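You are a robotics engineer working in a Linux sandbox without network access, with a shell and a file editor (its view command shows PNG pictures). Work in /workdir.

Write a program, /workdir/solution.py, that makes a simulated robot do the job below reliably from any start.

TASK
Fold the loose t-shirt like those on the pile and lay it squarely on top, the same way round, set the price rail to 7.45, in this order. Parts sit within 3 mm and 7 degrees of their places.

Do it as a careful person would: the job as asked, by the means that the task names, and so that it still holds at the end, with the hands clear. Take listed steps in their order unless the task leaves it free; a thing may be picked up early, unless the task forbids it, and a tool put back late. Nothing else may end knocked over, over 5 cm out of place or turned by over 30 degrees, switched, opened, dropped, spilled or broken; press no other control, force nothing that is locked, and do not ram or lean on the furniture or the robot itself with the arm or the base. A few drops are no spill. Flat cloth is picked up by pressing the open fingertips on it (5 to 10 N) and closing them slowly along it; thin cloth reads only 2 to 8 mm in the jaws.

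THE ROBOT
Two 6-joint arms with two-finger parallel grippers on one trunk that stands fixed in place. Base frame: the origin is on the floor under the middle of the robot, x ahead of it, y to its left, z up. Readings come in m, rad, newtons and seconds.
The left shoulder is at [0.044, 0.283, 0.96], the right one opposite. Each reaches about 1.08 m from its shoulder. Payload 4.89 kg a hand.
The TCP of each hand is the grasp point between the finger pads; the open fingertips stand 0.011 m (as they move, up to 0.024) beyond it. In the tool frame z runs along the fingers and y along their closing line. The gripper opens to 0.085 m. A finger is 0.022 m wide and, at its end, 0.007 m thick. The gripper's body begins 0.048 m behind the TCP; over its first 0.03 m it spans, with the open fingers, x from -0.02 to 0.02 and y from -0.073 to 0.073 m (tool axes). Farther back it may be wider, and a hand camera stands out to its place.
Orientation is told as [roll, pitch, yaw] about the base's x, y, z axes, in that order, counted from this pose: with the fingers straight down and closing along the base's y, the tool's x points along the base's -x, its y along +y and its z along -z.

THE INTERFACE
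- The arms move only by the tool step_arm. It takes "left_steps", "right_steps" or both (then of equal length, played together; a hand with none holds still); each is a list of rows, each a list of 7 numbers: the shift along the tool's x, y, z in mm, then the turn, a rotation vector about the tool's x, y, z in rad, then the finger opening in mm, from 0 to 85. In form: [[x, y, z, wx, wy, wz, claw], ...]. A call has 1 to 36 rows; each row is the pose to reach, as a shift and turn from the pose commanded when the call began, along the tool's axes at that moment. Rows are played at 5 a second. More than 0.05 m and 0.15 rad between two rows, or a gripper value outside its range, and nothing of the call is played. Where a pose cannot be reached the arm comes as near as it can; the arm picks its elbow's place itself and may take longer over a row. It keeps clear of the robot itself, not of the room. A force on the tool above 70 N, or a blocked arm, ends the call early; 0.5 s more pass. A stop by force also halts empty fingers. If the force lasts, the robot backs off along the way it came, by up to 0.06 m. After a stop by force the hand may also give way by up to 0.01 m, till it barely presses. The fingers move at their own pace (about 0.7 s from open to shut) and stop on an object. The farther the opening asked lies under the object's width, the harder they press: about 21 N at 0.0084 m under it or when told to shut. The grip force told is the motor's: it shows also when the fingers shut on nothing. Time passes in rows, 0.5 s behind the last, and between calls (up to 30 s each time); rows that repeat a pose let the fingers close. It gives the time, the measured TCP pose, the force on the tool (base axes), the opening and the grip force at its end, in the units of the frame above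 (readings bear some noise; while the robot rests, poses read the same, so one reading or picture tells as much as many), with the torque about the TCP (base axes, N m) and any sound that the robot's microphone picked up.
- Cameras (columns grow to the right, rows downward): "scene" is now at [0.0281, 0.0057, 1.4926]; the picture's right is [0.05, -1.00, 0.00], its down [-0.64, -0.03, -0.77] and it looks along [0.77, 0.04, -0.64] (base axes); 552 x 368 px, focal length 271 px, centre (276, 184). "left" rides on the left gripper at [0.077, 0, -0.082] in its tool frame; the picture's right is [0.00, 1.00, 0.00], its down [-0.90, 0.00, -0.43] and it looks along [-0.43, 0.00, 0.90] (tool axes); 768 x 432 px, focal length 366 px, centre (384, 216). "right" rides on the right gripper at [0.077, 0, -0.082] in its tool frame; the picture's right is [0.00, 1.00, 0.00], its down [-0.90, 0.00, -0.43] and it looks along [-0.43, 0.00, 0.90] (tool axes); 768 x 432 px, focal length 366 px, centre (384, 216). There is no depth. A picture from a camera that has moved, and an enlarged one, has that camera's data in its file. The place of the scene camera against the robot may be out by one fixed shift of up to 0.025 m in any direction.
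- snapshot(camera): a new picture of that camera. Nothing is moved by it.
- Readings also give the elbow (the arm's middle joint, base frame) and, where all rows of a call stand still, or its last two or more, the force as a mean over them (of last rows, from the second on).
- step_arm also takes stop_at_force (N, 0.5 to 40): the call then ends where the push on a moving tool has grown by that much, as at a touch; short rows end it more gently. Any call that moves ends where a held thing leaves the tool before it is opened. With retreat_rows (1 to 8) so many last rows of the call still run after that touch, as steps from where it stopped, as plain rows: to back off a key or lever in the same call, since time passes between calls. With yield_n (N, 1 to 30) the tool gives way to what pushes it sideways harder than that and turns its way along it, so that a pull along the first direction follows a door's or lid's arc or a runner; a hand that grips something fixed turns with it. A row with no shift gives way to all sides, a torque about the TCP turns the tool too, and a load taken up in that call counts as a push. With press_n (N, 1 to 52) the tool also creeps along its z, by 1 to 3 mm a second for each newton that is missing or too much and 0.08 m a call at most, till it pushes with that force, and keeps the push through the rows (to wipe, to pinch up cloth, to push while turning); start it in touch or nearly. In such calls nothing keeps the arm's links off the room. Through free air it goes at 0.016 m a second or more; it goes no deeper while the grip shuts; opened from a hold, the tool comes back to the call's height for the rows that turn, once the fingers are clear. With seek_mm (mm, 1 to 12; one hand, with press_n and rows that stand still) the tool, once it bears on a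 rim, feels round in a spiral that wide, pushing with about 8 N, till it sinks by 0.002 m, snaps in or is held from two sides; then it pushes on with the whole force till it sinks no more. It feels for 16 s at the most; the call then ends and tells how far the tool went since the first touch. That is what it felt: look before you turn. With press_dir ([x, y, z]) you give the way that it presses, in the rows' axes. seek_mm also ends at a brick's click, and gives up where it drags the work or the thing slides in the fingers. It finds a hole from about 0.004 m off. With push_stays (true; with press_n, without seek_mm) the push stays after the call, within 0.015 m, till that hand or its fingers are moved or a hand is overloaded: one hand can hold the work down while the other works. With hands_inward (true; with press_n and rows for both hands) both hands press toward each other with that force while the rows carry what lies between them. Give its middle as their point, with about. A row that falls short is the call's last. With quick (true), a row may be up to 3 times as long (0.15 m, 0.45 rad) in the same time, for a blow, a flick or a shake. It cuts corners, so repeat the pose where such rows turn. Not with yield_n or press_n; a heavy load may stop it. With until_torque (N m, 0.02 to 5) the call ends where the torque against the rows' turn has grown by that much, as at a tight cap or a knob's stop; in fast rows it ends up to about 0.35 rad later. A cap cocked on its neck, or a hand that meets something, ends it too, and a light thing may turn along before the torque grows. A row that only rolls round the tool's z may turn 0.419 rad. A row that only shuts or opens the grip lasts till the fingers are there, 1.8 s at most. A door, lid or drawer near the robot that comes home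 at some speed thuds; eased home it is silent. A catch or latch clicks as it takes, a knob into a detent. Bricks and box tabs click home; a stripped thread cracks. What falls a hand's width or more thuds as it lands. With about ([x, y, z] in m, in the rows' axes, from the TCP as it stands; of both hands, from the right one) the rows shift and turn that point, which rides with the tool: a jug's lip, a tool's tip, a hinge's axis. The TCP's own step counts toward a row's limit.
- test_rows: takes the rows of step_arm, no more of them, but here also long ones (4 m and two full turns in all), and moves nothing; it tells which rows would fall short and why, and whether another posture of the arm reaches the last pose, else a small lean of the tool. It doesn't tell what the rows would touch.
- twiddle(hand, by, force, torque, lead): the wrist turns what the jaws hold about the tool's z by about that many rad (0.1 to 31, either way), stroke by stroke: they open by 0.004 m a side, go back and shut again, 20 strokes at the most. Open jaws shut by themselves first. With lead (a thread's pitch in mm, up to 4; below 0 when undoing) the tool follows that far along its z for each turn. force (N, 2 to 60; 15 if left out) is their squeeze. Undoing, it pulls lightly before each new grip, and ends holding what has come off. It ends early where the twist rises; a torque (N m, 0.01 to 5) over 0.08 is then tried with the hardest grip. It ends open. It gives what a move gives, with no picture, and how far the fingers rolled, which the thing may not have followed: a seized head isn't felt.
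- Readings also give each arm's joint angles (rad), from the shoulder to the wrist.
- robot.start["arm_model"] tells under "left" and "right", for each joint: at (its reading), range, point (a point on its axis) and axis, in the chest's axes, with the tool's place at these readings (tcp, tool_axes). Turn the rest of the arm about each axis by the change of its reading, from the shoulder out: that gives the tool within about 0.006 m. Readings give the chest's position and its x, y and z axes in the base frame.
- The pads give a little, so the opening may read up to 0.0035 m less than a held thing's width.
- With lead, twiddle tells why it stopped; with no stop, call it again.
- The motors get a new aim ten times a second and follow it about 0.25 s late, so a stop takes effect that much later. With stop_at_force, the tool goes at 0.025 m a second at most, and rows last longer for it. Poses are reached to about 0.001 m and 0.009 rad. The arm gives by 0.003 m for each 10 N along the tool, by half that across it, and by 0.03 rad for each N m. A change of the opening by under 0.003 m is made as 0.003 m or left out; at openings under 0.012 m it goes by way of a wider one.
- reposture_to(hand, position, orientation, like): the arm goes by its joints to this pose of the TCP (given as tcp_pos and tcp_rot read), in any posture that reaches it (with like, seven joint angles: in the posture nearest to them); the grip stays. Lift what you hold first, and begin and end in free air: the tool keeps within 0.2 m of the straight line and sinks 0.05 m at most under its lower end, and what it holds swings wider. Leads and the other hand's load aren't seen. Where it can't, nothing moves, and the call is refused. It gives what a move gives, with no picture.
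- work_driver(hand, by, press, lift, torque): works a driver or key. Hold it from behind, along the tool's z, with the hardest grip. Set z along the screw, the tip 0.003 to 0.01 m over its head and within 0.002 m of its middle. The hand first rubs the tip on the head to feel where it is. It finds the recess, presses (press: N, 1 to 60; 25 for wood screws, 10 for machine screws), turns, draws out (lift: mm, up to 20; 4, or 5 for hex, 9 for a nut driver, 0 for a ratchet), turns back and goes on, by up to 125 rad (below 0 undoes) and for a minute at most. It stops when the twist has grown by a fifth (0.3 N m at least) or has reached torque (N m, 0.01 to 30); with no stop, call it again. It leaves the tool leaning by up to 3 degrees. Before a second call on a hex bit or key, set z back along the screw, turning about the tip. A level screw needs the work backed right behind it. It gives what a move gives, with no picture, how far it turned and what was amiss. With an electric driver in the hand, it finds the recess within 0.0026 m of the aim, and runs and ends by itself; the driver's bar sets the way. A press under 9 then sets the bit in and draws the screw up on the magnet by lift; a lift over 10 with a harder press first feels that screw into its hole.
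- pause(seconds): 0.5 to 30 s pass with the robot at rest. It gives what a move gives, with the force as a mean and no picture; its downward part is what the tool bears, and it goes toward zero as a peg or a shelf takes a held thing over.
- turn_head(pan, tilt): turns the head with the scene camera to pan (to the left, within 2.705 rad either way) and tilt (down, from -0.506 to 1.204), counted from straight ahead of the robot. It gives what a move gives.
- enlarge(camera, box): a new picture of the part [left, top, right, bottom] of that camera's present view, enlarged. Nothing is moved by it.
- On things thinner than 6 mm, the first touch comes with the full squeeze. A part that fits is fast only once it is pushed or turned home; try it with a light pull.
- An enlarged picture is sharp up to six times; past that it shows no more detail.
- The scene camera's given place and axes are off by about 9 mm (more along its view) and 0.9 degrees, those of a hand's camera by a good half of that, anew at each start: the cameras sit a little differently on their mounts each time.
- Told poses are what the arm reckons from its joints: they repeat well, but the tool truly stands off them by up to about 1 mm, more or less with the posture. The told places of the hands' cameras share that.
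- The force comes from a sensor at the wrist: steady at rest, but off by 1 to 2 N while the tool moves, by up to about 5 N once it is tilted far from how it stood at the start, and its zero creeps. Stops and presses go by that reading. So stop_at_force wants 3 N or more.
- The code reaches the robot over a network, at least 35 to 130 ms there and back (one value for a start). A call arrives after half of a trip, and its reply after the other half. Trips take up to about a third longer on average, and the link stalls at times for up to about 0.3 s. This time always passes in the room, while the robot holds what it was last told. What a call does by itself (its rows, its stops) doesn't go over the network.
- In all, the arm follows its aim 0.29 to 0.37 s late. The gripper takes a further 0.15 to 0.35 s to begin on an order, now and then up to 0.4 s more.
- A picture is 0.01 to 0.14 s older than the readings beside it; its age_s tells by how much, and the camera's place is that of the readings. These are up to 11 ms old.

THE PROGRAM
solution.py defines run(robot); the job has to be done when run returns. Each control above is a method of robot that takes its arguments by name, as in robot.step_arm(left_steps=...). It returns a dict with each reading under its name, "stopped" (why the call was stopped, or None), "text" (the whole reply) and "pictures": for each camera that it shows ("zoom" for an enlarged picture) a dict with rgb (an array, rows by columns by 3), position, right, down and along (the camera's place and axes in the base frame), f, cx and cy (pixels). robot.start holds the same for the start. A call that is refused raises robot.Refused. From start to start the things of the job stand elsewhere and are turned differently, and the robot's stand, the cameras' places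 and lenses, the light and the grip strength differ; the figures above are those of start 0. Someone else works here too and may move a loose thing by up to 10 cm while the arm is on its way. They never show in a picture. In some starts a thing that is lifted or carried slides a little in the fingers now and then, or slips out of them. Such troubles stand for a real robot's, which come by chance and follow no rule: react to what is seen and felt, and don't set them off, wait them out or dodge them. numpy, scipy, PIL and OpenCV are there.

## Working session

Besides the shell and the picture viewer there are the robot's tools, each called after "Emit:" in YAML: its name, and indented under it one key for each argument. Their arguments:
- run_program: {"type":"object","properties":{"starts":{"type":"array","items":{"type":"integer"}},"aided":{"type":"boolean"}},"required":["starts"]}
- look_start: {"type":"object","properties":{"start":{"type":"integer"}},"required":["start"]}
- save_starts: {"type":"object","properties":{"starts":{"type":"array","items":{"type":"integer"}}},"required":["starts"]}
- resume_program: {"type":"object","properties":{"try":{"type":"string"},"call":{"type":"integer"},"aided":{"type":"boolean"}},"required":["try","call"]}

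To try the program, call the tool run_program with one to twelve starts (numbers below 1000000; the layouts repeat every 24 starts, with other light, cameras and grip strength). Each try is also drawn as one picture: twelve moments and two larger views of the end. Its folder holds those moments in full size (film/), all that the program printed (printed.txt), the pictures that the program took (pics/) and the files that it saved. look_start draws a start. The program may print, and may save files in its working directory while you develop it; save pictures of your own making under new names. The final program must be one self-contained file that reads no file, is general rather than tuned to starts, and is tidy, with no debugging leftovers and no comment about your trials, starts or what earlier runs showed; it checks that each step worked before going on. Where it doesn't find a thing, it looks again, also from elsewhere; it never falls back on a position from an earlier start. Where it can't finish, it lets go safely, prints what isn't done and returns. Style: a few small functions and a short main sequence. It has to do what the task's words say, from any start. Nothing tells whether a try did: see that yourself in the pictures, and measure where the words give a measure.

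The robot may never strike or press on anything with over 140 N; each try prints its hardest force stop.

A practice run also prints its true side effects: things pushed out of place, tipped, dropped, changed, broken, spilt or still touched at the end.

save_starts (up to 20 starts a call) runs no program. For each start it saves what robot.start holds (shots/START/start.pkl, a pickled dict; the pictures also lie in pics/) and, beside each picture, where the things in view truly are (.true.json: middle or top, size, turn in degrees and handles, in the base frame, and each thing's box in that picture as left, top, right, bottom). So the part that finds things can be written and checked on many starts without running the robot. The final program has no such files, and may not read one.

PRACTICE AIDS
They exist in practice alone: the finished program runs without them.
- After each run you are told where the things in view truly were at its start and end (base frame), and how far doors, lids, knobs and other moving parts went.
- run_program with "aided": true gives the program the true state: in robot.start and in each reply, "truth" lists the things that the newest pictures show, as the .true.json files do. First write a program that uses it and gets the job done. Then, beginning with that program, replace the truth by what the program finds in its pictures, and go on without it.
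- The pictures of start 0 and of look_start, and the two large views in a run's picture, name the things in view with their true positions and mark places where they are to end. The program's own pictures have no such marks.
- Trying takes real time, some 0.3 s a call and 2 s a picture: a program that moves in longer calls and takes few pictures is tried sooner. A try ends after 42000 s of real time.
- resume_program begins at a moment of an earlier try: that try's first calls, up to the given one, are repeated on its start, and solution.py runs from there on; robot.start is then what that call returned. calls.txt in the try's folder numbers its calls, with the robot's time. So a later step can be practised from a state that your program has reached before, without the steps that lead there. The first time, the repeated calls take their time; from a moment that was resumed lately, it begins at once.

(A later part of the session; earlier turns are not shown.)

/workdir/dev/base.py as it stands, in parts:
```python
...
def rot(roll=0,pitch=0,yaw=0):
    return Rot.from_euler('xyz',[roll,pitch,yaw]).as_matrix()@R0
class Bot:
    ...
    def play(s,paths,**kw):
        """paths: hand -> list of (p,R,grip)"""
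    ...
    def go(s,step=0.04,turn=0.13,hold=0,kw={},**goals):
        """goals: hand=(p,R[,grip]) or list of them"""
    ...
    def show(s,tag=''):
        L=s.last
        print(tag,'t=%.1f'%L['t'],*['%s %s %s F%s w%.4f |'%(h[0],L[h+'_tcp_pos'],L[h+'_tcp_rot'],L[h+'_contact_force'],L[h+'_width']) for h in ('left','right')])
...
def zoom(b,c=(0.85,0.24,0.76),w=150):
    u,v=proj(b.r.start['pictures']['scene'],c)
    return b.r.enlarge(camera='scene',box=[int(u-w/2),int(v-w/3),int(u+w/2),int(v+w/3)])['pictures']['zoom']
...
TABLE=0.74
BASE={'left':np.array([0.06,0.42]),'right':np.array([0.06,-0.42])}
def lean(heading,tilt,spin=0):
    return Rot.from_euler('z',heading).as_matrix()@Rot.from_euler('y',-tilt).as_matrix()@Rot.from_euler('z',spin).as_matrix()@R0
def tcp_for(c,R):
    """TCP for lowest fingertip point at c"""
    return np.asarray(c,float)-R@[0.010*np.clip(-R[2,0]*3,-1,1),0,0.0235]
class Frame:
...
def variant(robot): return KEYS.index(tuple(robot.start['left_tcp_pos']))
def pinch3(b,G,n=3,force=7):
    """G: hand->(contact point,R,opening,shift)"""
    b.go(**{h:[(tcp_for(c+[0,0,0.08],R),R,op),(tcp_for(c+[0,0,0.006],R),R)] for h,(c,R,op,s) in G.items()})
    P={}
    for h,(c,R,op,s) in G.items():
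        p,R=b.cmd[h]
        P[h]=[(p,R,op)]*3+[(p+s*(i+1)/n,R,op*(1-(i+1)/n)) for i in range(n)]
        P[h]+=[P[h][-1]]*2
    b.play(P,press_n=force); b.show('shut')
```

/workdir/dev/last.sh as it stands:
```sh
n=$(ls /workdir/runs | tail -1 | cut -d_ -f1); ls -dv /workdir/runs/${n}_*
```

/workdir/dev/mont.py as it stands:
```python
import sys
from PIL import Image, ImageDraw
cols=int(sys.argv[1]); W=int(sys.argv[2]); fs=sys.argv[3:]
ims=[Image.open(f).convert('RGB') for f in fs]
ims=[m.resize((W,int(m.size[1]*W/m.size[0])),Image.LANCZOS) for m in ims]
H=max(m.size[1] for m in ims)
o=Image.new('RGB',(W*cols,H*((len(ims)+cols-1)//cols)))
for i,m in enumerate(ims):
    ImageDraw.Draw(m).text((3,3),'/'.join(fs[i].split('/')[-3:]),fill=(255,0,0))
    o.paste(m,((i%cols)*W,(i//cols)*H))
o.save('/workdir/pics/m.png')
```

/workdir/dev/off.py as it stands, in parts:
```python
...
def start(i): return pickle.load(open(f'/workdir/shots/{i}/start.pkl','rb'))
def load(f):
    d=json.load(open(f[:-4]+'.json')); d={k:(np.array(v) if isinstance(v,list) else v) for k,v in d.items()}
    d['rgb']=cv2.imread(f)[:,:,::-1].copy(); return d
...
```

View /workdir/pics/m.png

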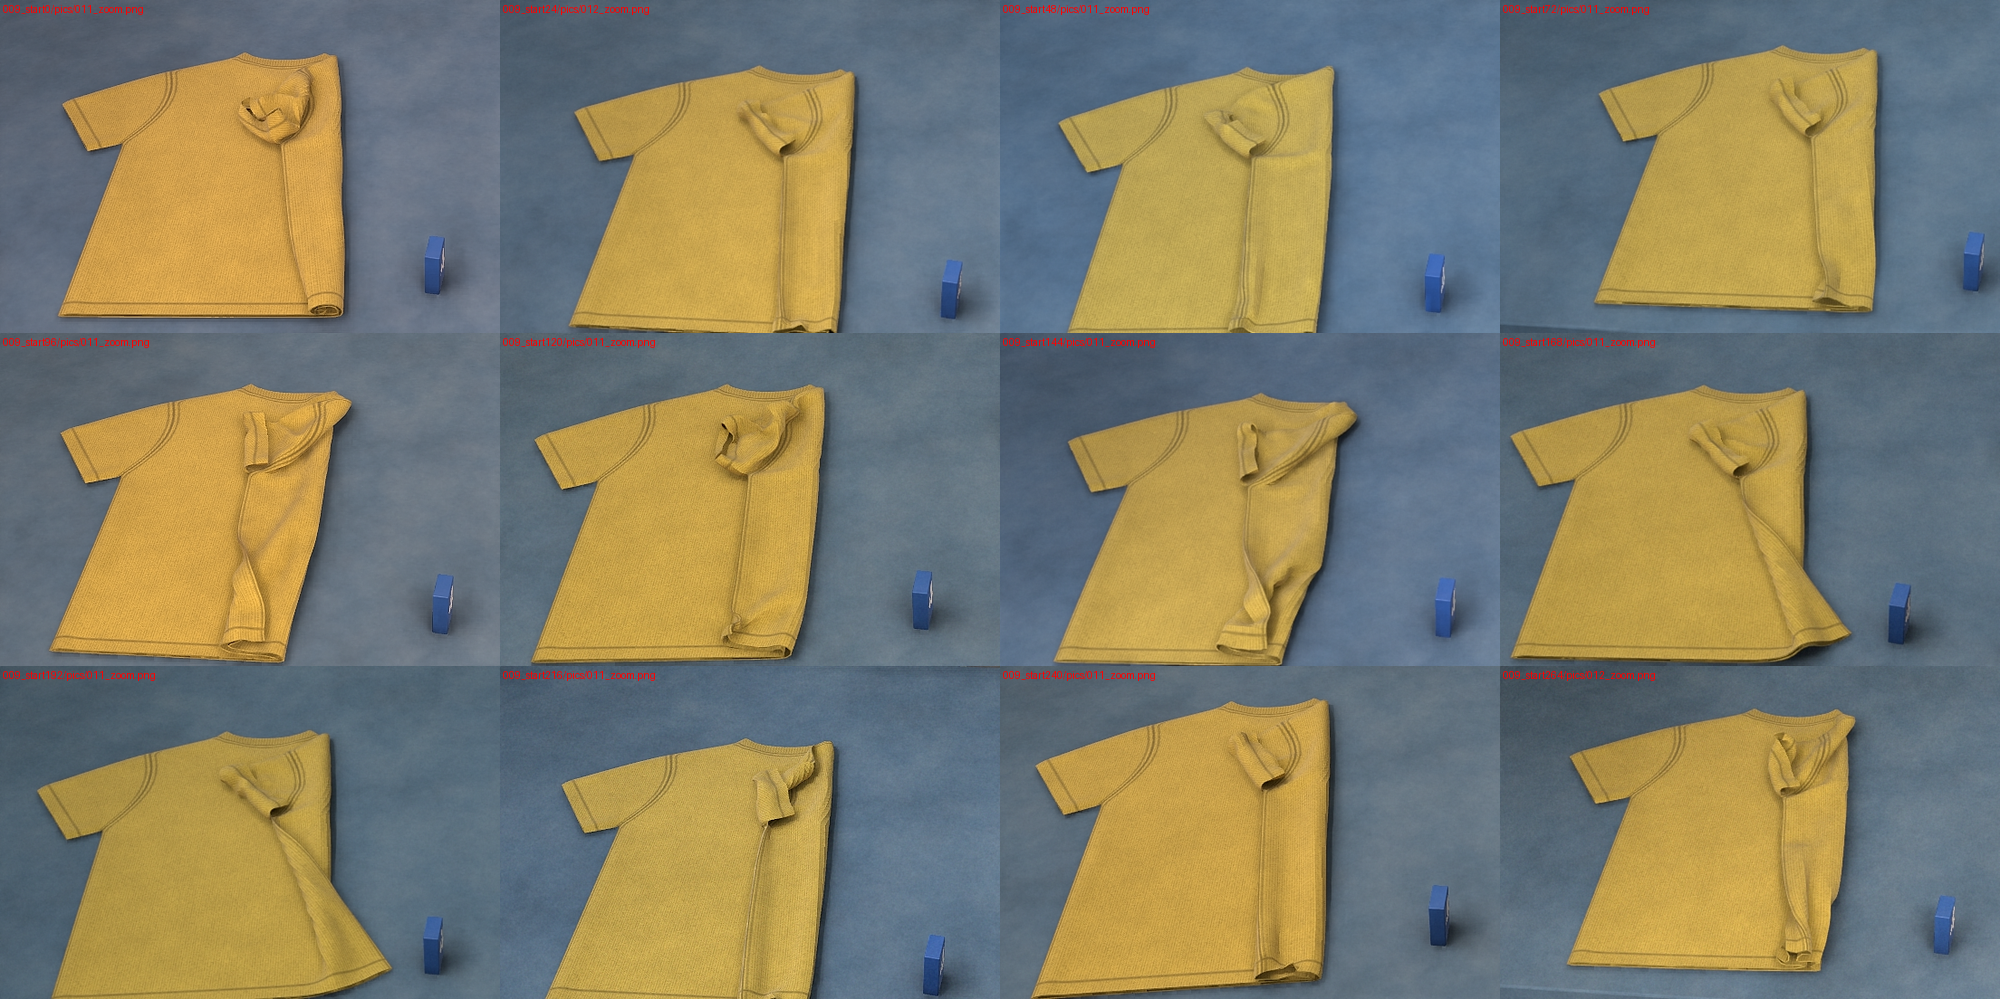

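```bash
cd /workdir; cat >> dev/base.py <<'EOF'
def stretch(h,p,R):
    z=R[:,2]; W=p-0.242*z-[*BASE[h],0.96]; dd=np.hypot(W[0],W[1])
    ph=np.arctan2(W[1],W[0])+np.sign(BASE[h][1])*np.arcsin(0.134/dd)
    j=np.array([-z[2],z[0]*np.cos(ph)+z[1]*np.sin(ph)])
    return np.linalg.norm(np.array([np.sqrt(dd*dd-0.134**2),W[2]])-0.1*j/np.linalg.norm(j))/0.817
def least_tilt(h,c,heading,spin=0,lo=0,hi=38):
    for t in np.radians(np.arange(lo,hi+0.1,1.0)):
        R=lean(heading,t,spin)
        if stretch(h,tcp_for(c,R),R)<0.975: break
    return t
def tru(b,name='yellow t-shirt'):
    r=b.r.snapshot(camera='scene')
    return [t for t in r['truth'] if t['name']==name][0]
def tframe(t):
    oc=np.array(t['own_corners']); o=(oc[0]+oc[1])/2; dd=np.array(t['neck'])-o
    return Frame(o,np.arctan2(dd[1],dd[0]))
def release(b,hands,op=30):
    b.play({h:[(*b.cmd[h],op)]*2+[(b.cmd[h][0]+[0,0,0.02*k],b.cmd[h][1],op) for k in (1,2,4)] for h in hands})
def clear(b):
    b.go(left=([0.62,0.62,1.0],rot(),44),step=0.049)
def zs(b,c=(0.8,0.26,0.74)):
    return zoom(b,c,w=b.r.start['pictures']['scene']['f']*0.62)
EOF
sed -i "s/b.play(P,press_n=force); b.show('shut')/b.play(P,press_n=force); print('shut',[b.last[h+'_width'] for h in G])/" dev/base.py
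cat > dev/e5.py <<'EOF'
d=np.radians
def sleeve(b,S,s,fr,fold,extra):
    cuff=np.array([-0.52,0.854]); nrm=np.array([*(cuff[0]*S.u+s*cuff[1]*S.v),0])
    g=np.array([0.340,0.259])*(1-fr)+np.array([0.249,0.204])*fr-cuff*0.009
    c=S(g[0],s*g[1]); hd=S.a+s*d(31); t0=least_tilt('left',c,hd)
    pinch3(b,{'left':(c,lean(hd,t0),44,-nrm*0.022)})
    g=g-cuff*0.022; dd=g[1]-fold; P=[]; N=16
    t1=least_tilt('left',S(g[0],s*(fold-dd)),S.a-s*d(31))
    for i in range(1,N+1):
        th=np.pi*i/N; R=lean(S.a+s*d(31)*np.cos(th),t0+(t1-t0)*i/N)
        P.append((tcp_for(S(g[0],s*(fold+dd*np.cos(th)+extra*i/N),0.85*dd*np.sin(th)+0.002+0.012*i/N),R),R,0))
    b.play({'left':P}); release(b,['left'])
def hem(b,S,s,corner,fold,hgt):
    arm=S(0.263,s*(2*fold-0.1665))[:2]; e=arm-corner; e/=np.linalg.norm(e); n=s*np.array([-e[1],e[0]])
    hd=np.arctan2(e[1],e[0]); hd=S.a+0.6*(hd-S.a); e=np.array([np.cos(hd),np.sin(hd)]); n=s*np.array([-e[1],e[0]])
    c=np.array([*(corner+0.012*e-0.010*n),TABLE])
    pinch3(b,{'left':(c,lean(hd,0),44,-0.022*np.array([*n,0]))})
    c0=c-0.022*np.array([*n,0]); c1=S(0.012,s*(2*fold-0.1345+0.006)); P=[]; N=10
    for i in range(1,N+1):
        th=np.pi*i/N; w=(1-np.cos(th))/2; R=lean(hd+(S.a-hd)*min(1,2*i/N),0)
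        q=c0+(c1-c0)*w; q[:2]+=S.u*((c1-c0)[:2]@S.u)*(min(1,1.5*i/N)-w)
        P.append((tcp_for(q+[0,0,hgt*np.sin(th)+0.002+0.012*i/N],R),R,0))
    b.play({'left':P}); release(b,['left'])
def halve(b,S,edge,yc,over,uh):
    G={h:(S(0.010,s*0.06),lean(S.a-s*d(90),d(25),0 if s>0 else -np.pi+1e-3),48,0.024*np.array([*S.u,0])) for h,s in (('left',1),('right',-1))}
    b.go(right=([0.55,0.0,0.95],lean(d(-45),0)),left=([0.62,0.45,0.95],lean(d(-45),0)))
    pinch3(b,G)
    uf=(uh+0.02)/2; g=0.034; L=uf-g
    F=Frame((edge-over-uf,yc),0)
    def both(u,hh,fr=F):
        o={}
        for h,s in (('left',1),('right',-1)):
            R=lean(fr.a-s*d(90),d(25),0 if s>0 else -np.pi+1e-3); o[h]=(tcp_for(fr(u,s*0.06,hh),R),R,0)
        return o
    a0=d(35); K=[both(g+0.004,0.03,S)]
    b.go(step=0.015,**{h:[K[0][h],both(uf-L*np.cos(a0),L*np.sin(a0))[h]] for h in G})
    zs(b)
    N=20; K=[]
    for i in range(1,N+1):
        th=a0+(np.pi-a0)*i/N
        K.append(both(uf-L*np.cos(th)-0.02*i/N,L*np.sin(th)*(1-0.15*min(1,i/8))+0.022*i/N))
    b.play({h:[k[h] for k in K] for h in G}); release(b,G)
    return F
def place(b,edge,yc,over,pile):
    Rg=lean(0,d(80),np.pi/2); tip=np.array([edge-0.006,yc,0.747])
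    b.go(right=[([0.5,0.1,0.95],lean(0,d(20),0)),([0.48,yc,0.82],lean(0,d(60),np.pi/2),45),(tip-Rg[:,2]*0.08,Rg)],left=[([0.62,0.62,1.0],rot(),44),(None,None),(None,None)])
    zs(b)
    b.go(step=0.015,right=(tip-Rg[:,2]*0.0235,Rg)); b.go(right=(None,None,0),hold=2); print('grip',b.last['right_width'])
    p=b.cmd['right'][0]
    b.go(step=0.02,right=[(p+[0.02,0,0.08],lean(0,d(50),np.pi/2)),([edge+0.06,yc-0.02,1.04],lean(0,d(0),np.pi/2))])
    zs(b)
    b.go(step=0.02,right=[([edge+0.08,yc-0.15,1.04],lean(0,0,0)),([edge+0.1,yc-0.3,1.04],lean(0,0,-np.pi/2))])
    P=Frame(pile['centre'],d(pile['yaw']+90)); top=0.042; L=0.235-(over-0.006); K=[]
    def at(u,hh,t):
        R=lean(P.a,d(t),-np.pi/2); return (P(u,0,hh)-0.0235*R[:,2],R)
    b.go(step=0.025,right=at(0.105,top+L+0.03,60),hold=2); b.show('over'); zs(b,pile['centre'])
    b.go(step=0.012,right=[at(0.10,top+L-0.02,60),at(0.115-L,top+0.018,45)],hold=1); zs(b,pile['centre'])
    p,R=b.cmd['right']; b.go(right=(None,None,22),hold=1); b.go(step=0.01,right=(p-0.05*R[:,2]-0.02*np.array([*P.u,0]),R))
    b.go(right=([0.62,-0.5,1.05],rot()),step=0.049); zoom(b,pile['centre'],w=b.r.start['pictures']['scene']['f']*0.33)
V=[(0.35,0.006,0.045),(0.35,0.0,0.06),(0.25,0.006,0.045),(0.25,0.0,0.035)]
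def run(robot):
    b=Bot(robot); T=time.time(); fr,extra,hgt=V[variant(robot)%4]; fold=0.092
    b.go(right=([0.6,-0.5,1.05],rot()),left=([0.62,0.62,1.0],rot(),44))
    S=tframe(tru(b)); pile=dict(centre=[0.948,-0.196,0.771],yaw=-59)
    for s in (-1,1):
        sleeve(b,S,s,fr,fold,extra); clear(b); zs(b); t=tru(b)
        hem(b,S,s,np.array(t['own_corners'][(s+1)//2][:2]),fold,hgt); clear(b); zs(b)
    halve(b,S,0.585,0.22,0.035,0.425)
    place(b,0.585,0.22,0.035,pile)
    print(tru(b),time.time()-T)
EOF
cat dev/base.py dev/e5.py > solution.py; python3 - <<'EOF'
import sys; sys.path.insert(0,'dev')
from off import *
p=load('runs/004_start0/pics/010_right.png')
for v in (0,20,24,45,48):
    r=p['along']+p['down']*(v-216)/p['f']; print(v,[ (p['position']+r*(z-p['position'][2])/r[2])[0].round(3) for z in (0.74,0.71)])
EOF
```

```text
0 [np.float64(0.576), np.float64(0.586)]
20 [np.float64(0.585), np.float64(0.596)]
24 [np.float64(0.587), np.float64(0.598)]
45 [np.float64(0.597), np.float64(0.609)]
48 [np.float64(0.598), np.float64(0.611)]
```

```bash
cd /workdir; sed -i 's/0\.585,0\.22/0.597,0.22/g' dev/e5.py; cat dev/base.py dev/e5.py > solution.py
```

```text
(no output)
```

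Emit:
run_program:
  starts: [0,24,48,72]
  aided: true

```text
start 0: the program ran to its end; ended at 124 s after 51 calls; force stops 0; side effects: none; picture: runs/010_start0/film.png
truly, at the start (base frame, m): yellow t-shirt middle [0.864, 0.236, 0.742], its own corners (two of the hem, then the upper outer ends) [[0.639, 0.061, 0.742], [0.627, 0.394, 0.742], [0.97, 0.492, 0.743], [0.988, -0.012, 0.743]], the middle of its top edge [1.067, 0.243, 0.742], 100% lying open; price rail middle [0.727, -0.258, 0.753], turned -89.0 degrees; green pound tile middle [0.725, -0.429, 0.766], turned 48.0 degrees; red seven tile middle [0.65, -0.094, 0.766], turned -138.0 degrees; black point tile middle [0.646, -0.343, 0.766], turned -120.0 degrees; blue four tile middle [0.689, 0.025, 0.766], turned 173.0 degrees; purple five tile middle [0.644, -0.275, 0.766], turned 133.0 degrees
truly, at the end (base frame, m): yellow t-shirt middle [0.935, -0.204, 0.803], its own corners (two of the hem, then the upper outer ends) [[0.995, -0.104, 0.783], [1.046, -0.204, 0.783], [0.941, -0.163, 0.817], [0.968, -0.22, 0.811]], the middle of its top edge [1.025, -0.156, 0.802], 23% lying open; price rail middle [0.727, -0.258, 0.753], turned -89.0 degrees; green pound tile middle [0.725, -0.429, 0.766], turned 48.0 degrees; red seven tile middle [0.65, -0.094, 0.766], turned -138.0 degrees; black point tile middle [0.646, -0.343, 0.766], turned -120.0 degrees; blue four tile middle [0.689, 0.025, 0.766], turned 173.0 degrees; purple five tile middle [0.644, -0.275, 0.766], turned 133.0 degrees
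shut [0.0035]
shut [0.0048]
shut [0.002]
shut [0.0024]
shut [0.0035, 0.0044]
grip 0.0048
over t=111.4 l [0.6189, 0.6188, 0.9972] [0.004, 0.0, 0.0] F[-0.2, 0.1, -0.1] w0.0425 | r [1.021, -0.1511, 1.0263] [1.039, -0.003, -1.035] F[-1.6, 1.8, -1.2] w0.0040 |
{'name': 'yellow t-shirt', 'centre': [0.935, -0.204, 0.803], 'corners': [[0.92, -0.307, 0.796], [1.062, -0.211, 0.803], [0.976, -0.09, 0.801], [0.829, -0.168, 0.79]], 'top_z': 0.832, 'own_corners': [[0.995, -0.104, 0.783], [1.046, -0.204, 0.783], [0.941, -0.163, 0.817], [0.968, -0.22, 0.811]], 'lies_open': 0.23, 'neck': [1.025, -0.156, 0.802]} 779.0050868988037

start 24: the program ran to its end; ended at 123 s after 51 calls; force stops 0; side effects: none; picture: runs/010_start24/film.png
truly, at the start (base frame, m): yellow t-shirt middle [0.864, 0.236, 0.742], its own corners (two of the hem, then the upper outer ends) [[0.639, 0.061, 0.742], [0.627, 0.394, 0.742], [0.97, 0.492, 0.743], [0.988, -0.012, 0.743]], the middle of its top edge [1.067, 0.243, 0.742], 100% lying open; price rail middle [0.727, -0.258, 0.753], turned -89.0 degrees; green pound tile middle [0.725, -0.429, 0.766], turned 48.0 degrees; red seven tile middle [0.65, -0.094, 0.766], turned -138.0 degrees; black point tile middle [0.646, -0.343, 0.766], turned -120.0 degrees; blue four tile middle [0.689, 0.025, 0.766], turned 173.0 degrees; purple five tile middle [0.644, -0.275, 0.766], turned 133.0 degrees; folded yellow t-shirt middle [0.948, -0.196, 0.771], turned -59.0 degrees; folded yellow t-shirt middle [0.944, -0.198, 0.75], turned -61.0 degrees
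truly, at the end (base frame, m): yellow t-shirt middle [0.937, -0.205, 0.802], its own corners (two of the hem, then the upper outer ends) [[0.986, -0.131, 0.783], [1.017, -0.2, 0.783], [0.931, -0.15, 0.807], [0.961, -0.27, 0.805]], the middle of its top edge [1.026, -0.143, 0.83], 23% lying open; price rail middle [0.727, -0.258, 0.753], turned -89.0 degrees; green pound tile middle [0.725, -0.429, 0.766], turned 48.0 degrees; red seven tile middle [0.65, -0.094, 0.766], turned -138.0 degrees; black point tile middle [0.646, -0.343, 0.766], turned -120.0 degrees; blue four tile middle [0.689, 0.025, 0.766], turned 173.0 degrees; purple five tile middle [0.644, -0.275, 0.766], turned 133.0 degrees
shut [0.0037]
shut [0.0024]
shut [0.0024]
shut [0.0027]
shut [0.0048, 0.0051]
grip 0.0051
over t=109.6 l [0.6207, 0.6192, 0.9976] [0.004, 0.002, -0.002] F[0.3, 0.0, 0.1] w0.0445 | r [1.0219, -0.1506, 1.0239] [1.036, 0.002, -1.03] F[1.3, -1.1, -0.8] w0.0048 |
{'name': 'yellow t-shirt', 'centre': [0.937, -0.205, 0.802], 'corners': [[0.921, -0.305, 0.791], [1.059, -0.218, 0.783], [0.996, -0.097, 0.789], [0.827, -0.168, 0.792]], 'top_z': 0.835, 'own_corners': [[0.986, -0.131, 0.783], [1.017, -0.2, 0.783], [0.931, -0.15, 0.807], [0.961, -0.27, 0.805]], 'lies_open': 0.23, 'neck': [1.026, -0.143, 0.83]} 758.6529409885406

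start 48: the program ran to its end; ended at 127 s after 51 calls; force stops 0; side effects: none; picture: runs/010_start48/film.png
truly, at the start (base frame, m): yellow t-shirt middle [0.864, 0.236, 0.742], its own corners (two of the hem, then the upper outer ends) [[0.639, 0.061, 0.742], [0.627, 0.394, 0.742], [0.97, 0.492, 0.743], [0.988, -0.012, 0.743]], the middle of its top edge [1.067, 0.243, 0.742], 100% lying open; price rail middle [0.727, -0.258, 0.753], turned -89.0 degrees; green pound tile middle [0.725, -0.429, 0.766], turned 48.0 degrees; red seven tile middle [0.65, -0.094, 0.766], turned -138.0 degrees; black point tile middle [0.646, -0.343, 0.766], turned -120.0 degrees; blue four tile middle [0.689, 0.025, 0.766], turned 173.0 degrees; purple five tile middle [0.644, -0.275, 0.766], turned 133.0 degrees; folded yellow t-shirt middle [0.948, -0.196, 0.771], turned -59.0 degrees; folded yellow t-shirt middle [0.944, -0.198, 0.75], turned -61.0 degrees
truly, at the end (base frame, m): yellow t-shirt middle [0.947, -0.195, 0.803], its own corners (two of the hem, then the upper outer ends) [[1.009, -0.109, 0.792], [1.022, -0.191, 0.784], [0.967, -0.144, 0.8], [1.01, -0.203, 0.809]], the middle of its top edge [1.018, -0.138, 0.783], 24% lying open; price rail middle [0.727, -0.258, 0.753], turned -89.0 degrees; green pound tile middle [0.725, -0.429, 0.766], turned 48.0 degrees; red seven tile middle [0.65, -0.094, 0.766], turned -138.0 degrees; black point tile middle [0.646, -0.343, 0.766], turned -120.0 degrees; blue four tile middle [0.689, 0.025, 0.766], turned 173.0 degrees; purple five tile middle [0.644, -0.275, 0.766], turned 133.0 degrees
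shut [0.0036]
shut [0.0024]
shut [0.002]
shut [0.0076]
shut [0.0024, 0.004]
grip 0.004
over t=114.3 l [0.6213, 0.6185, 0.9981] [0.007, 0.005, -0.002] F[0.3, -0.4, 0.3] w0.0444 | r [1.0232, -0.1503, 1.0254] [1.044, -0.002, -1.028] F[-0.6, -0.4, -1.4] w0.0040 |
{'name': 'yellow t-shirt', 'centre': [0.947, -0.195, 0.803], 'corners': [[0.92, -0.298, 0.793], [1.073, -0.217, 0.815], [0.985, -0.087, 0.795], [0.832, -0.16, 0.795]], 'top_z': 0.833, 'own_corners': [[1.009, -0.109, 0.792], [1.022, -0.191, 0.784], [0.967, -0.144, 0.8], [1.01, -0.203, 0.809]], 'lies_open': 0.24, 'neck': [1.018, -0.138, 0.783]} 713.6647329330444

start 72: the program ran to its end; ended at 127 s after 51 calls; force stops 0; side effects: none; picture: runs/010_start72/film.png
truly, at the start (base frame, m): yellow t-shirt middle [0.864, 0.236, 0.742], its own corners (two of the hem, then the upper outer ends) [[0.639, 0.061, 0.742], [0.627, 0.394, 0.742], [0.97, 0.492, 0.743], [0.988, -0.012, 0.743]], the middle of its top edge [1.067, 0.243, 0.742], 100% lying open; price rail middle [0.727, -0.258, 0.753], turned -89.0 degrees; green pound tile middle [0.725, -0.429, 0.766], turned 48.0 degrees; red seven tile middle [0.65, -0.094, 0.766], turned -138.0 degrees; black point tile middle [0.646, -0.343, 0.766], turned -120.0 degrees; blue four tile middle [0.689, 0.025, 0.766], turned 173.0 degrees; purple five tile middle [0.644, -0.275, 0.766], turned 133.0 degrees; folded yellow t-shirt middle [0.948, -0.196, 0.771], turned -59.0 degrees; folded yellow t-shirt middle [0.944, -0.198, 0.75], turned -61.0 degrees
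truly, at the end (base frame, m): yellow t-shirt middle [0.937, -0.203, 0.802], its own corners (two of the hem, then the upper outer ends) [[1.01, -0.072, 0.784], [1.03, -0.221, 0.8], [0.939, -0.155, 0.817], [0.968, -0.228, 0.812]], the middle of its top edge [1.008, -0.153, 0.788], 24% lying open; price rail middle [0.727, -0.258, 0.753], turned -89.0 degrees; green pound tile middle [0.725, -0.429, 0.766], turned 48.0 degrees; red seven tile middle [0.65, -0.094, 0.766], turned -138.0 degrees; black point tile middle [0.646, -0.343, 0.766], turned -120.0 degrees; blue four tile middle [0.689, 0.025, 0.766], turned 173.0 degrees; purple five tile middle [0.644, -0.275, 0.766], turned 133.0 degrees
shut [0.0032]
shut [0.0023]
shut [0.0023]
shut [0.0032]
shut [0.0027, 0.0036]
grip 0.0044
over t=113.8 l [0.6206, 0.6196, 0.998] [0.003, 0.007, 0.002] F[0.6, -0.3, 0.3] w0.0447 | r [1.021, -0.1525, 1.0248] [1.042, -0.005, -1.035] F[-3.0, -2.0, -3.4] w0.0040 |
{'name': 'yellow t-shirt', 'centre': [0.937, -0.203, 0.802], 'corners': [[0.918, -0.309, 0.785], [1.062, -0.213, 0.795], [1.01, -0.072, 0.784], [0.823, -0.172, 0.791]], 'top_z': 0.832, 'own_corners': [[1.01, -0.072, 0.784], [1.03, -0.221, 0.8], [0.939, -0.155, 0.817], [0.968, -0.228, 0.812]], 'lies_open': 0.24, 'neck': [1.008, -0.153, 0.788]} 774.7268981933594
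```

```bash
cd /workdir; python3 dev/mont.py 5 400 $(for d in $(sh dev/last.sh); do ls $d/pics/*zoom.png ; done)
```

```text
(no output)
```

View /workdir/pics/m.png

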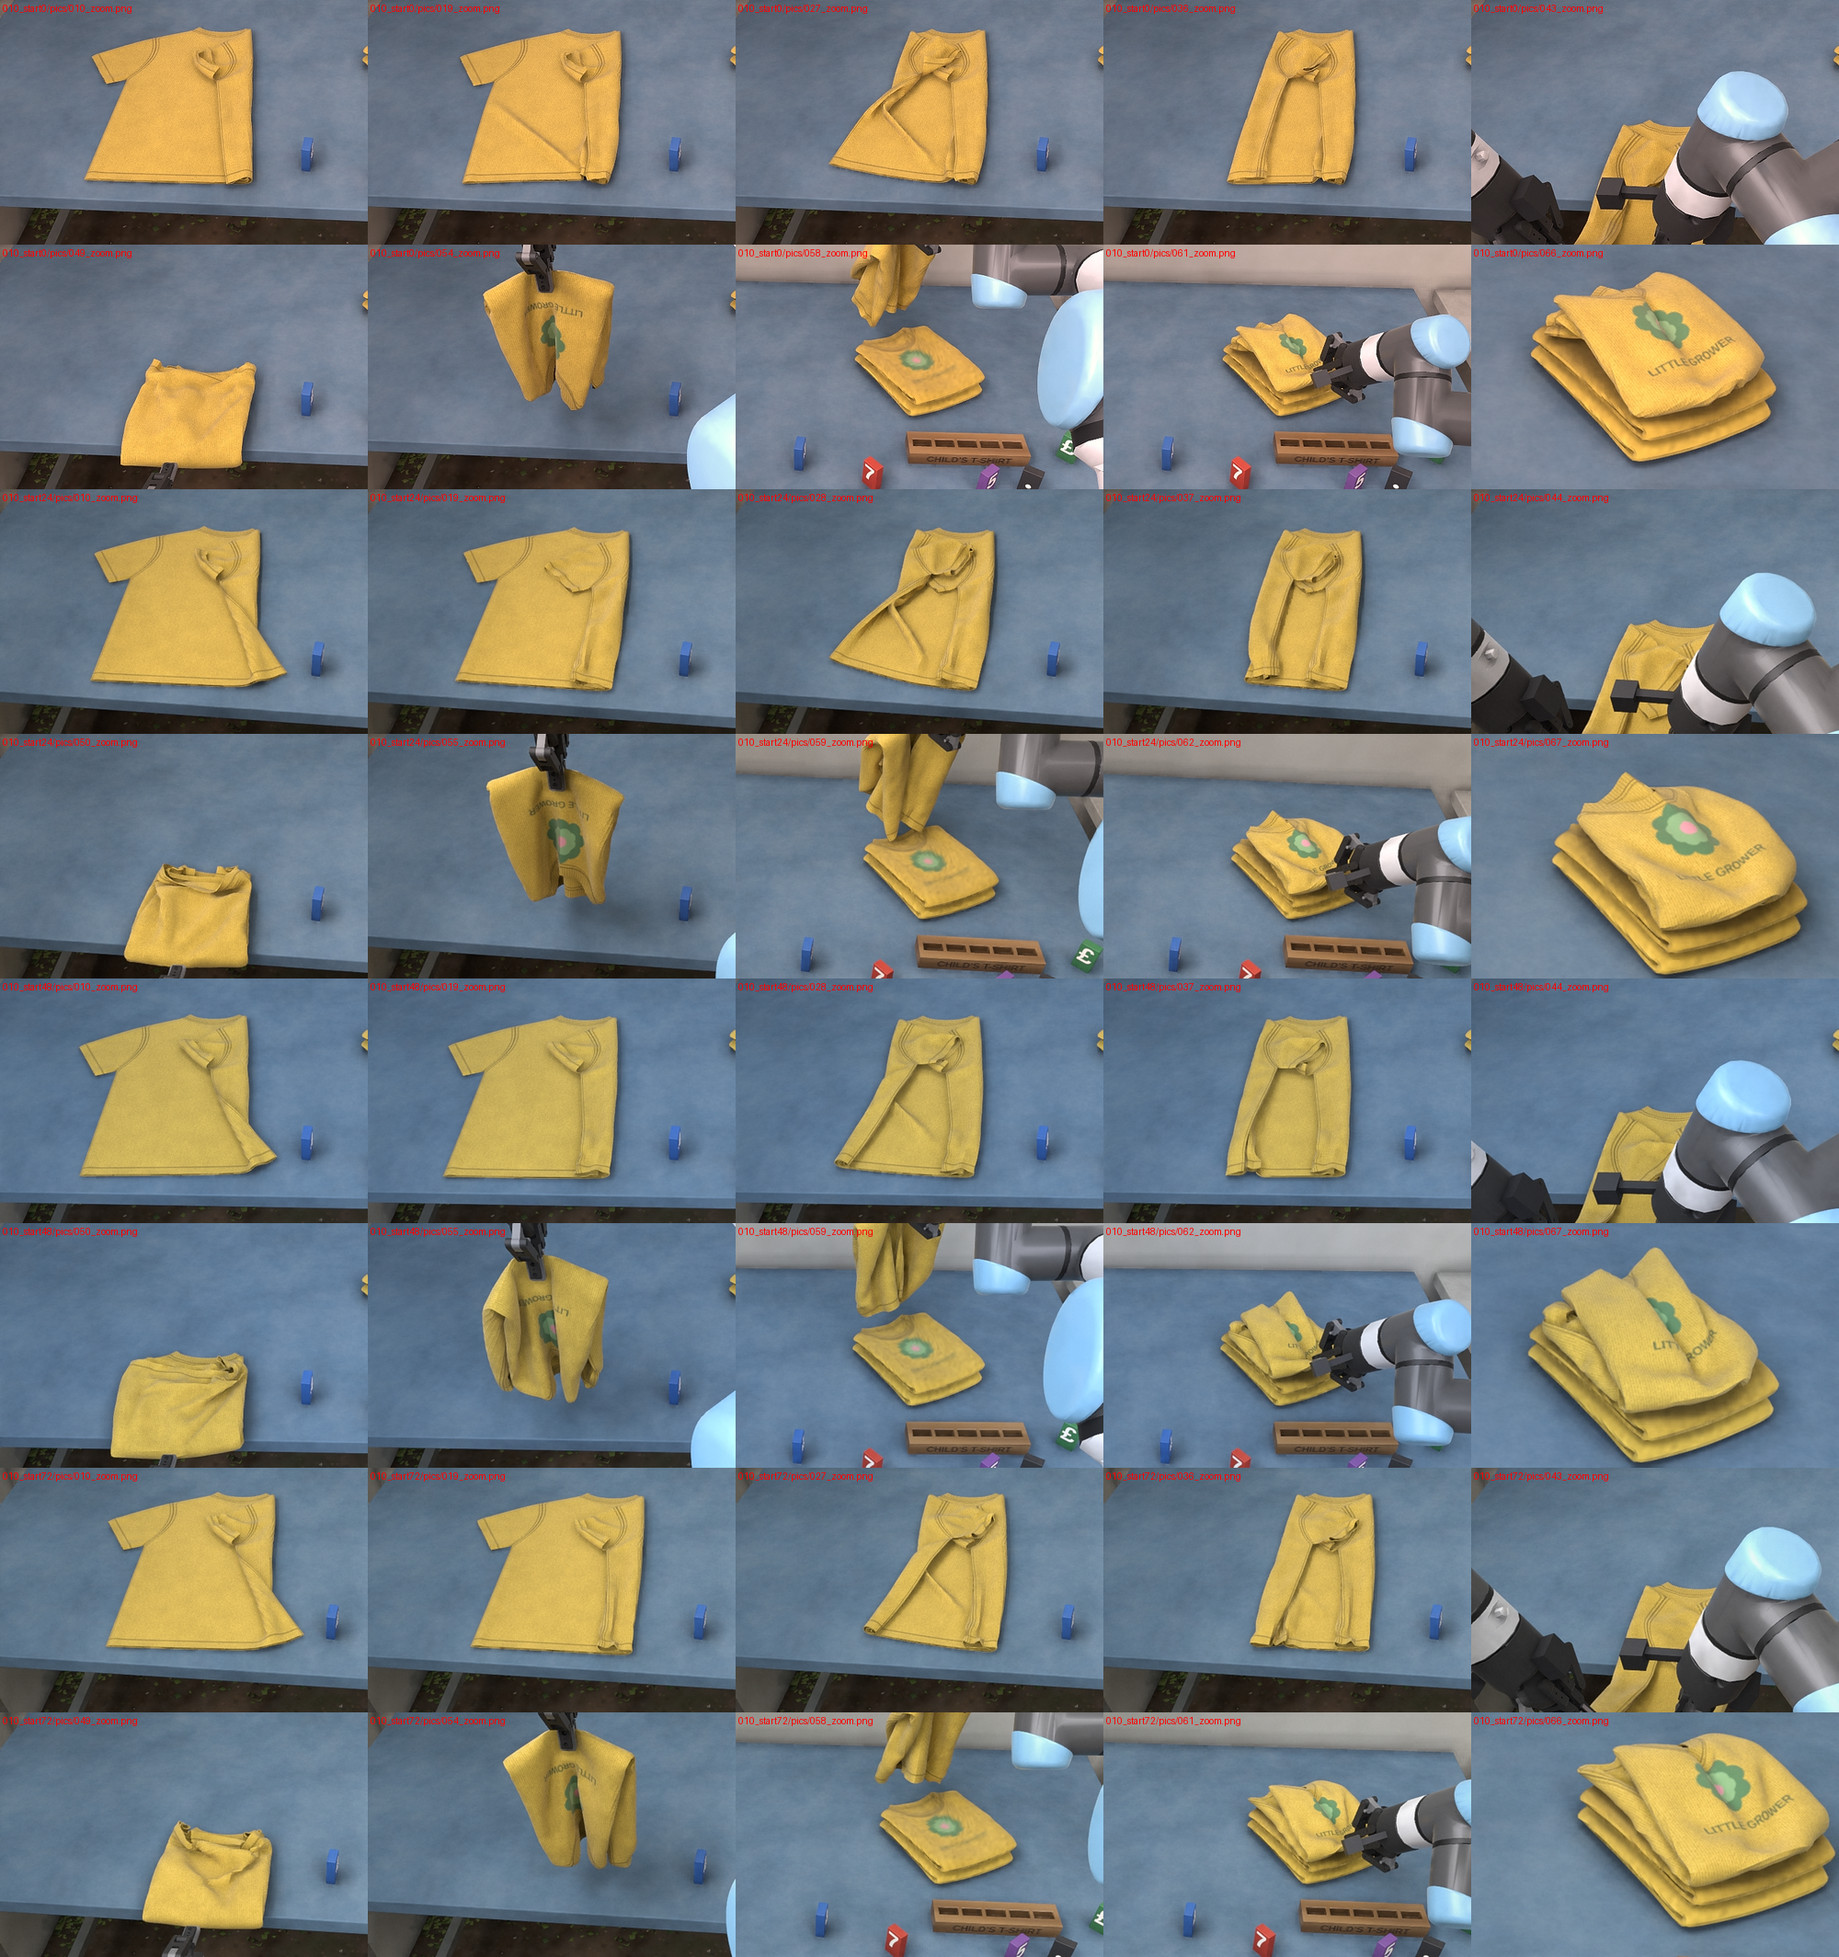

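```bash
cd /workdir; cat > dev/f1.py <<'EOF'
d=np.radians
def v3(a): return np.array([a[0],a[1],0.])
def side_fold(b,S,s,fold=0.092,fr=0.3,wipe=0.03,wh=0.010):
    cuff=np.array([-0.52,0.854]); nrm=v3(cuff[0]*S.u+s*cuff[1]*S.v)
    gl=np.array([0.340,0.259])*(1-fr)+np.array([0.249,0.204])*fr-cuff*0.010; gr=np.array([0.011,0.1665-0.010])
    cl=S(gl[0],s*gl[1]); cr=S(gr[0],s*gr[1]); hd=S.a+s*d(31)
    t0=least_tilt('left',cl,hd); tr=least_tilt('right',cr,S.a,lo=20,hi=45)
    pinch3(b,{'left':(cl,lean(hd,t0),46,-nrm*0.023),'right':(cr,lean(S.a,tr),46,-s*0.023*v3(S.v))})
    gl=gl-cuff*0.023; gr=gr-[0,0.023]; N=16; P={'left':[],'right':[]}
    t1=least_tilt('left',S(gl[0],s*(2*fold-gl[1]-0.04)),S.a-s*d(31))
    for i in range(1,N+1):
        th=np.pi*i/N
        for h,g in (('left',gl),('right',gr)):
            dd=g[1]-fold
            R=lean(S.a+s*d(31)*np.cos(th),t0+(t1-t0)*i/N) if h=='left' else lean(S.a,tr)
            P[h].append((tcp_for(S(g[0],s*(fold+dd*np.cos(th)+0.006*i/N),0.85*dd*np.sin(th)+0.002+(wh+(0.003 if s>0 and h=='left' else 0))*i/N),R),R,0))
    b.play(P)
    wipe_out(b,{'left':v3(cuff[0]*S.u-s*cuff[1]*S.v),'right':-s*v3(S.v)},wipe)
def wipe_out(b,D,wipe,op=30):
    P={}
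    for h,e in D.items():
        p,R=b.cmd[h]; q=p+e*(op/2000 if wipe else 0)
        P[h]=[(p,R,op),(q,R,op)]+[(q+e*wipe*k/3,R,op) for k in (1,2,3)]+[(q+e*wipe+[0,0,k],R,op) for k in (0.02,0.05,0.09)]
    b.play(P)
def slide(b,G,move,force=4,n=8,h0=0.012):
    """G: hand->(contact,R,opening); move(t,c,R)->(c,R)"""
    b.go(**{h:[(tcp_for(c+[0,0,0.08],R),R,op),(tcp_for(c+[0,0,h0],R),R)] for h,(c,R,op) in G.items()})
    P={}
    for h,(c,R,op) in G.items():
        P[h]=[(*b.cmd[h],op)]*3
        for i in range(1,n+1):
            c1,R1=move(i/n,c,R); P[h].append((tcp_for(c1+[0,0,h0],R1),R1,op))
    b.play(P,press_n=force)
    b.go(**{h:(b.cmd[h][0]+[0,0,0.08],None) for h in G})
def vee(s,a,pitch,roll=22):
    return Rot.from_euler('z',a).as_matrix()@Rot.from_euler('y',-pitch).as_matrix()@lean(-s*d(90),d(roll),0 if s>0 else -np.pi+1e-3)
HS=(('left',1),('right',-1))
def hem_up(b,S,F,g,uh,pitch0,wipe=0.02,w=0.065,hend=0.022):
    uf=(uh+0.02)/2; L=uf-g
    def both(u,hh,pt,fr=F,ww=w+0.002):
        return {h:(fr(u,s*ww,hh)-0.0235*vee(s,fr.a,pt)[:,2],vee(s,fr.a,pt),0) for h,s in HS}
    a0=d(30); k0=both(g+0.002,0.03,pitch0,S); k1=both(uf-L*np.cos(a0),L*np.sin(a0),pitch0*0.8)
    b.go(step=0.015,**{h:[k0[h],k1[h]] for h,s in HS})
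    N=20; K=[]
    for i in range(1,N+1):
        th=a0+(np.pi-a0)*i/N
        K.append(both(uf-L*np.cos(th)-0.02*i/N,L*np.sin(th)*(1-0.12*min(1,i/8))+hend*i/N,pitch0*0.8*max(0,1-i/9)))
    b.play({h:[k[h] for k in K] for h,s in HS})
    wipe_out(b,{h:v3(F.u) for h,s in HS},wipe)
def away(b):
    b.go(step=0.049,left=([0.62,0.62,1.0],lean(d(-20),0),44),right=([0.62,-0.4,1.0],lean(d(-20),0),44))
def package(b,mode,wipe,edge=0.597):
    S=tframe(tru(b))
    side_fold(b,S,-1,wipe=wipe); away(b); zs(b)
    t=tru(b); dn=np.array(t['neck'][:2])-S(0.434,0)[:2]; S=Frame(S.o+dn*0.7,S.a)
    mv=np.array([-0.022,-0.06,0])
    slide(b,{'left':(S(0.31,-0.075),lean(S.a,least_tilt('left',S(0.31,-0.075),S.a,lo=10)),20),'right':(S(0.025,-0.075),lean(S.a,d(20)),20)},lambda t,c,R:(c+mv*t,R))
    away(b); zs(b); t=tru(b); print('slid',S(0.434,0)+mv,t['neck'],S(0,0.1665)+mv,t['own_corners'][1])
    n=np.array(t['neck'][:2]); c=np.array(t['own_corners'][1][:2]); a=np.arctan2(*(n-c)[::-1])+np.arctan2(0.1665,0.434)
    S=Frame(n-0.434*np.array([np.cos(a),np.sin(a)]),a)
    side_fold(b,S,1,wipe=wipe); away(b); zs(b)
    t=tru(b); dn=np.array(t['neck'][:2])-S(0.434,0)[:2]; S=Frame(S.o+dn*0.7,S.a)
    uh=0.42; F=Frame((edge-0.03-(uh+0.02)/2,S.o[1]),0)
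    if mode=='pinch':
        b.go(right=([0.55,0.0,0.95],lean(d(-45),0)),left=([0.62,0.45,0.95],lean(d(-45),0)))
        pinch3(b,{h:(S(0.012,s*0.065),vee(s,S.a,0),58,0.029*v3(S.u)) for h,s in HS},force=10)
        hem_up(b,S,F,0.041,uh,0)
    else:
        mv=np.array([edge-0.035-S.o[0],0,0])
        b.go(right=([0.55,0.0,0.95],lean(d(-45),0)),left=([0.62,0.45,0.95],lean(d(-45),0)))
        slide(b,{h:(S(0.055,s*0.065),vee(s,S.a,0),0) for h,s in HS},lambda t,c,R:(c+mv*t,R))
        S=Frame(S.o+mv[:2],S.a); pt=d(65); g=0.028
        b.go(**{h:[(S(-0.06,s*0.065,0.09),vee(s,S.a,pt/2),44),(S(-0.02,s*0.065,0.012)-0.0235*vee(s,S.a,pt)[:,2],vee(s,S.a,pt))] for h,s in HS})
        zs(b)
        b.go(step=0.012,**{h:(S(g,s*0.065,-0.002)-0.0235*vee(s,S.a,pt)[:,2],None) for h,s in HS})
        b.go(hold=2,**{h:(None,None,0) for h,s in HS}); print('faces',b.last['left_width'],b.last['right_width'])
        hem_up(b,S,F,g,uh,pt,wipe=0.02,hend=0.018)
    away(b); zs(b,(0.68,0.2,0.74)); t=tru(b); print(t['corners'],t['top_z'])
    return F
EOF
cat > dev/e6.py <<'EOF'
def run(robot):
    b=Bot(robot); v=variant(robot)
    package(b,['pinch','faces'][v%2],[0.03,0.0,0.015][v//2])
EOF
cat dev/base.py dev/f1.py dev/e6.py > solution.py
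```

```text
(no output)
```

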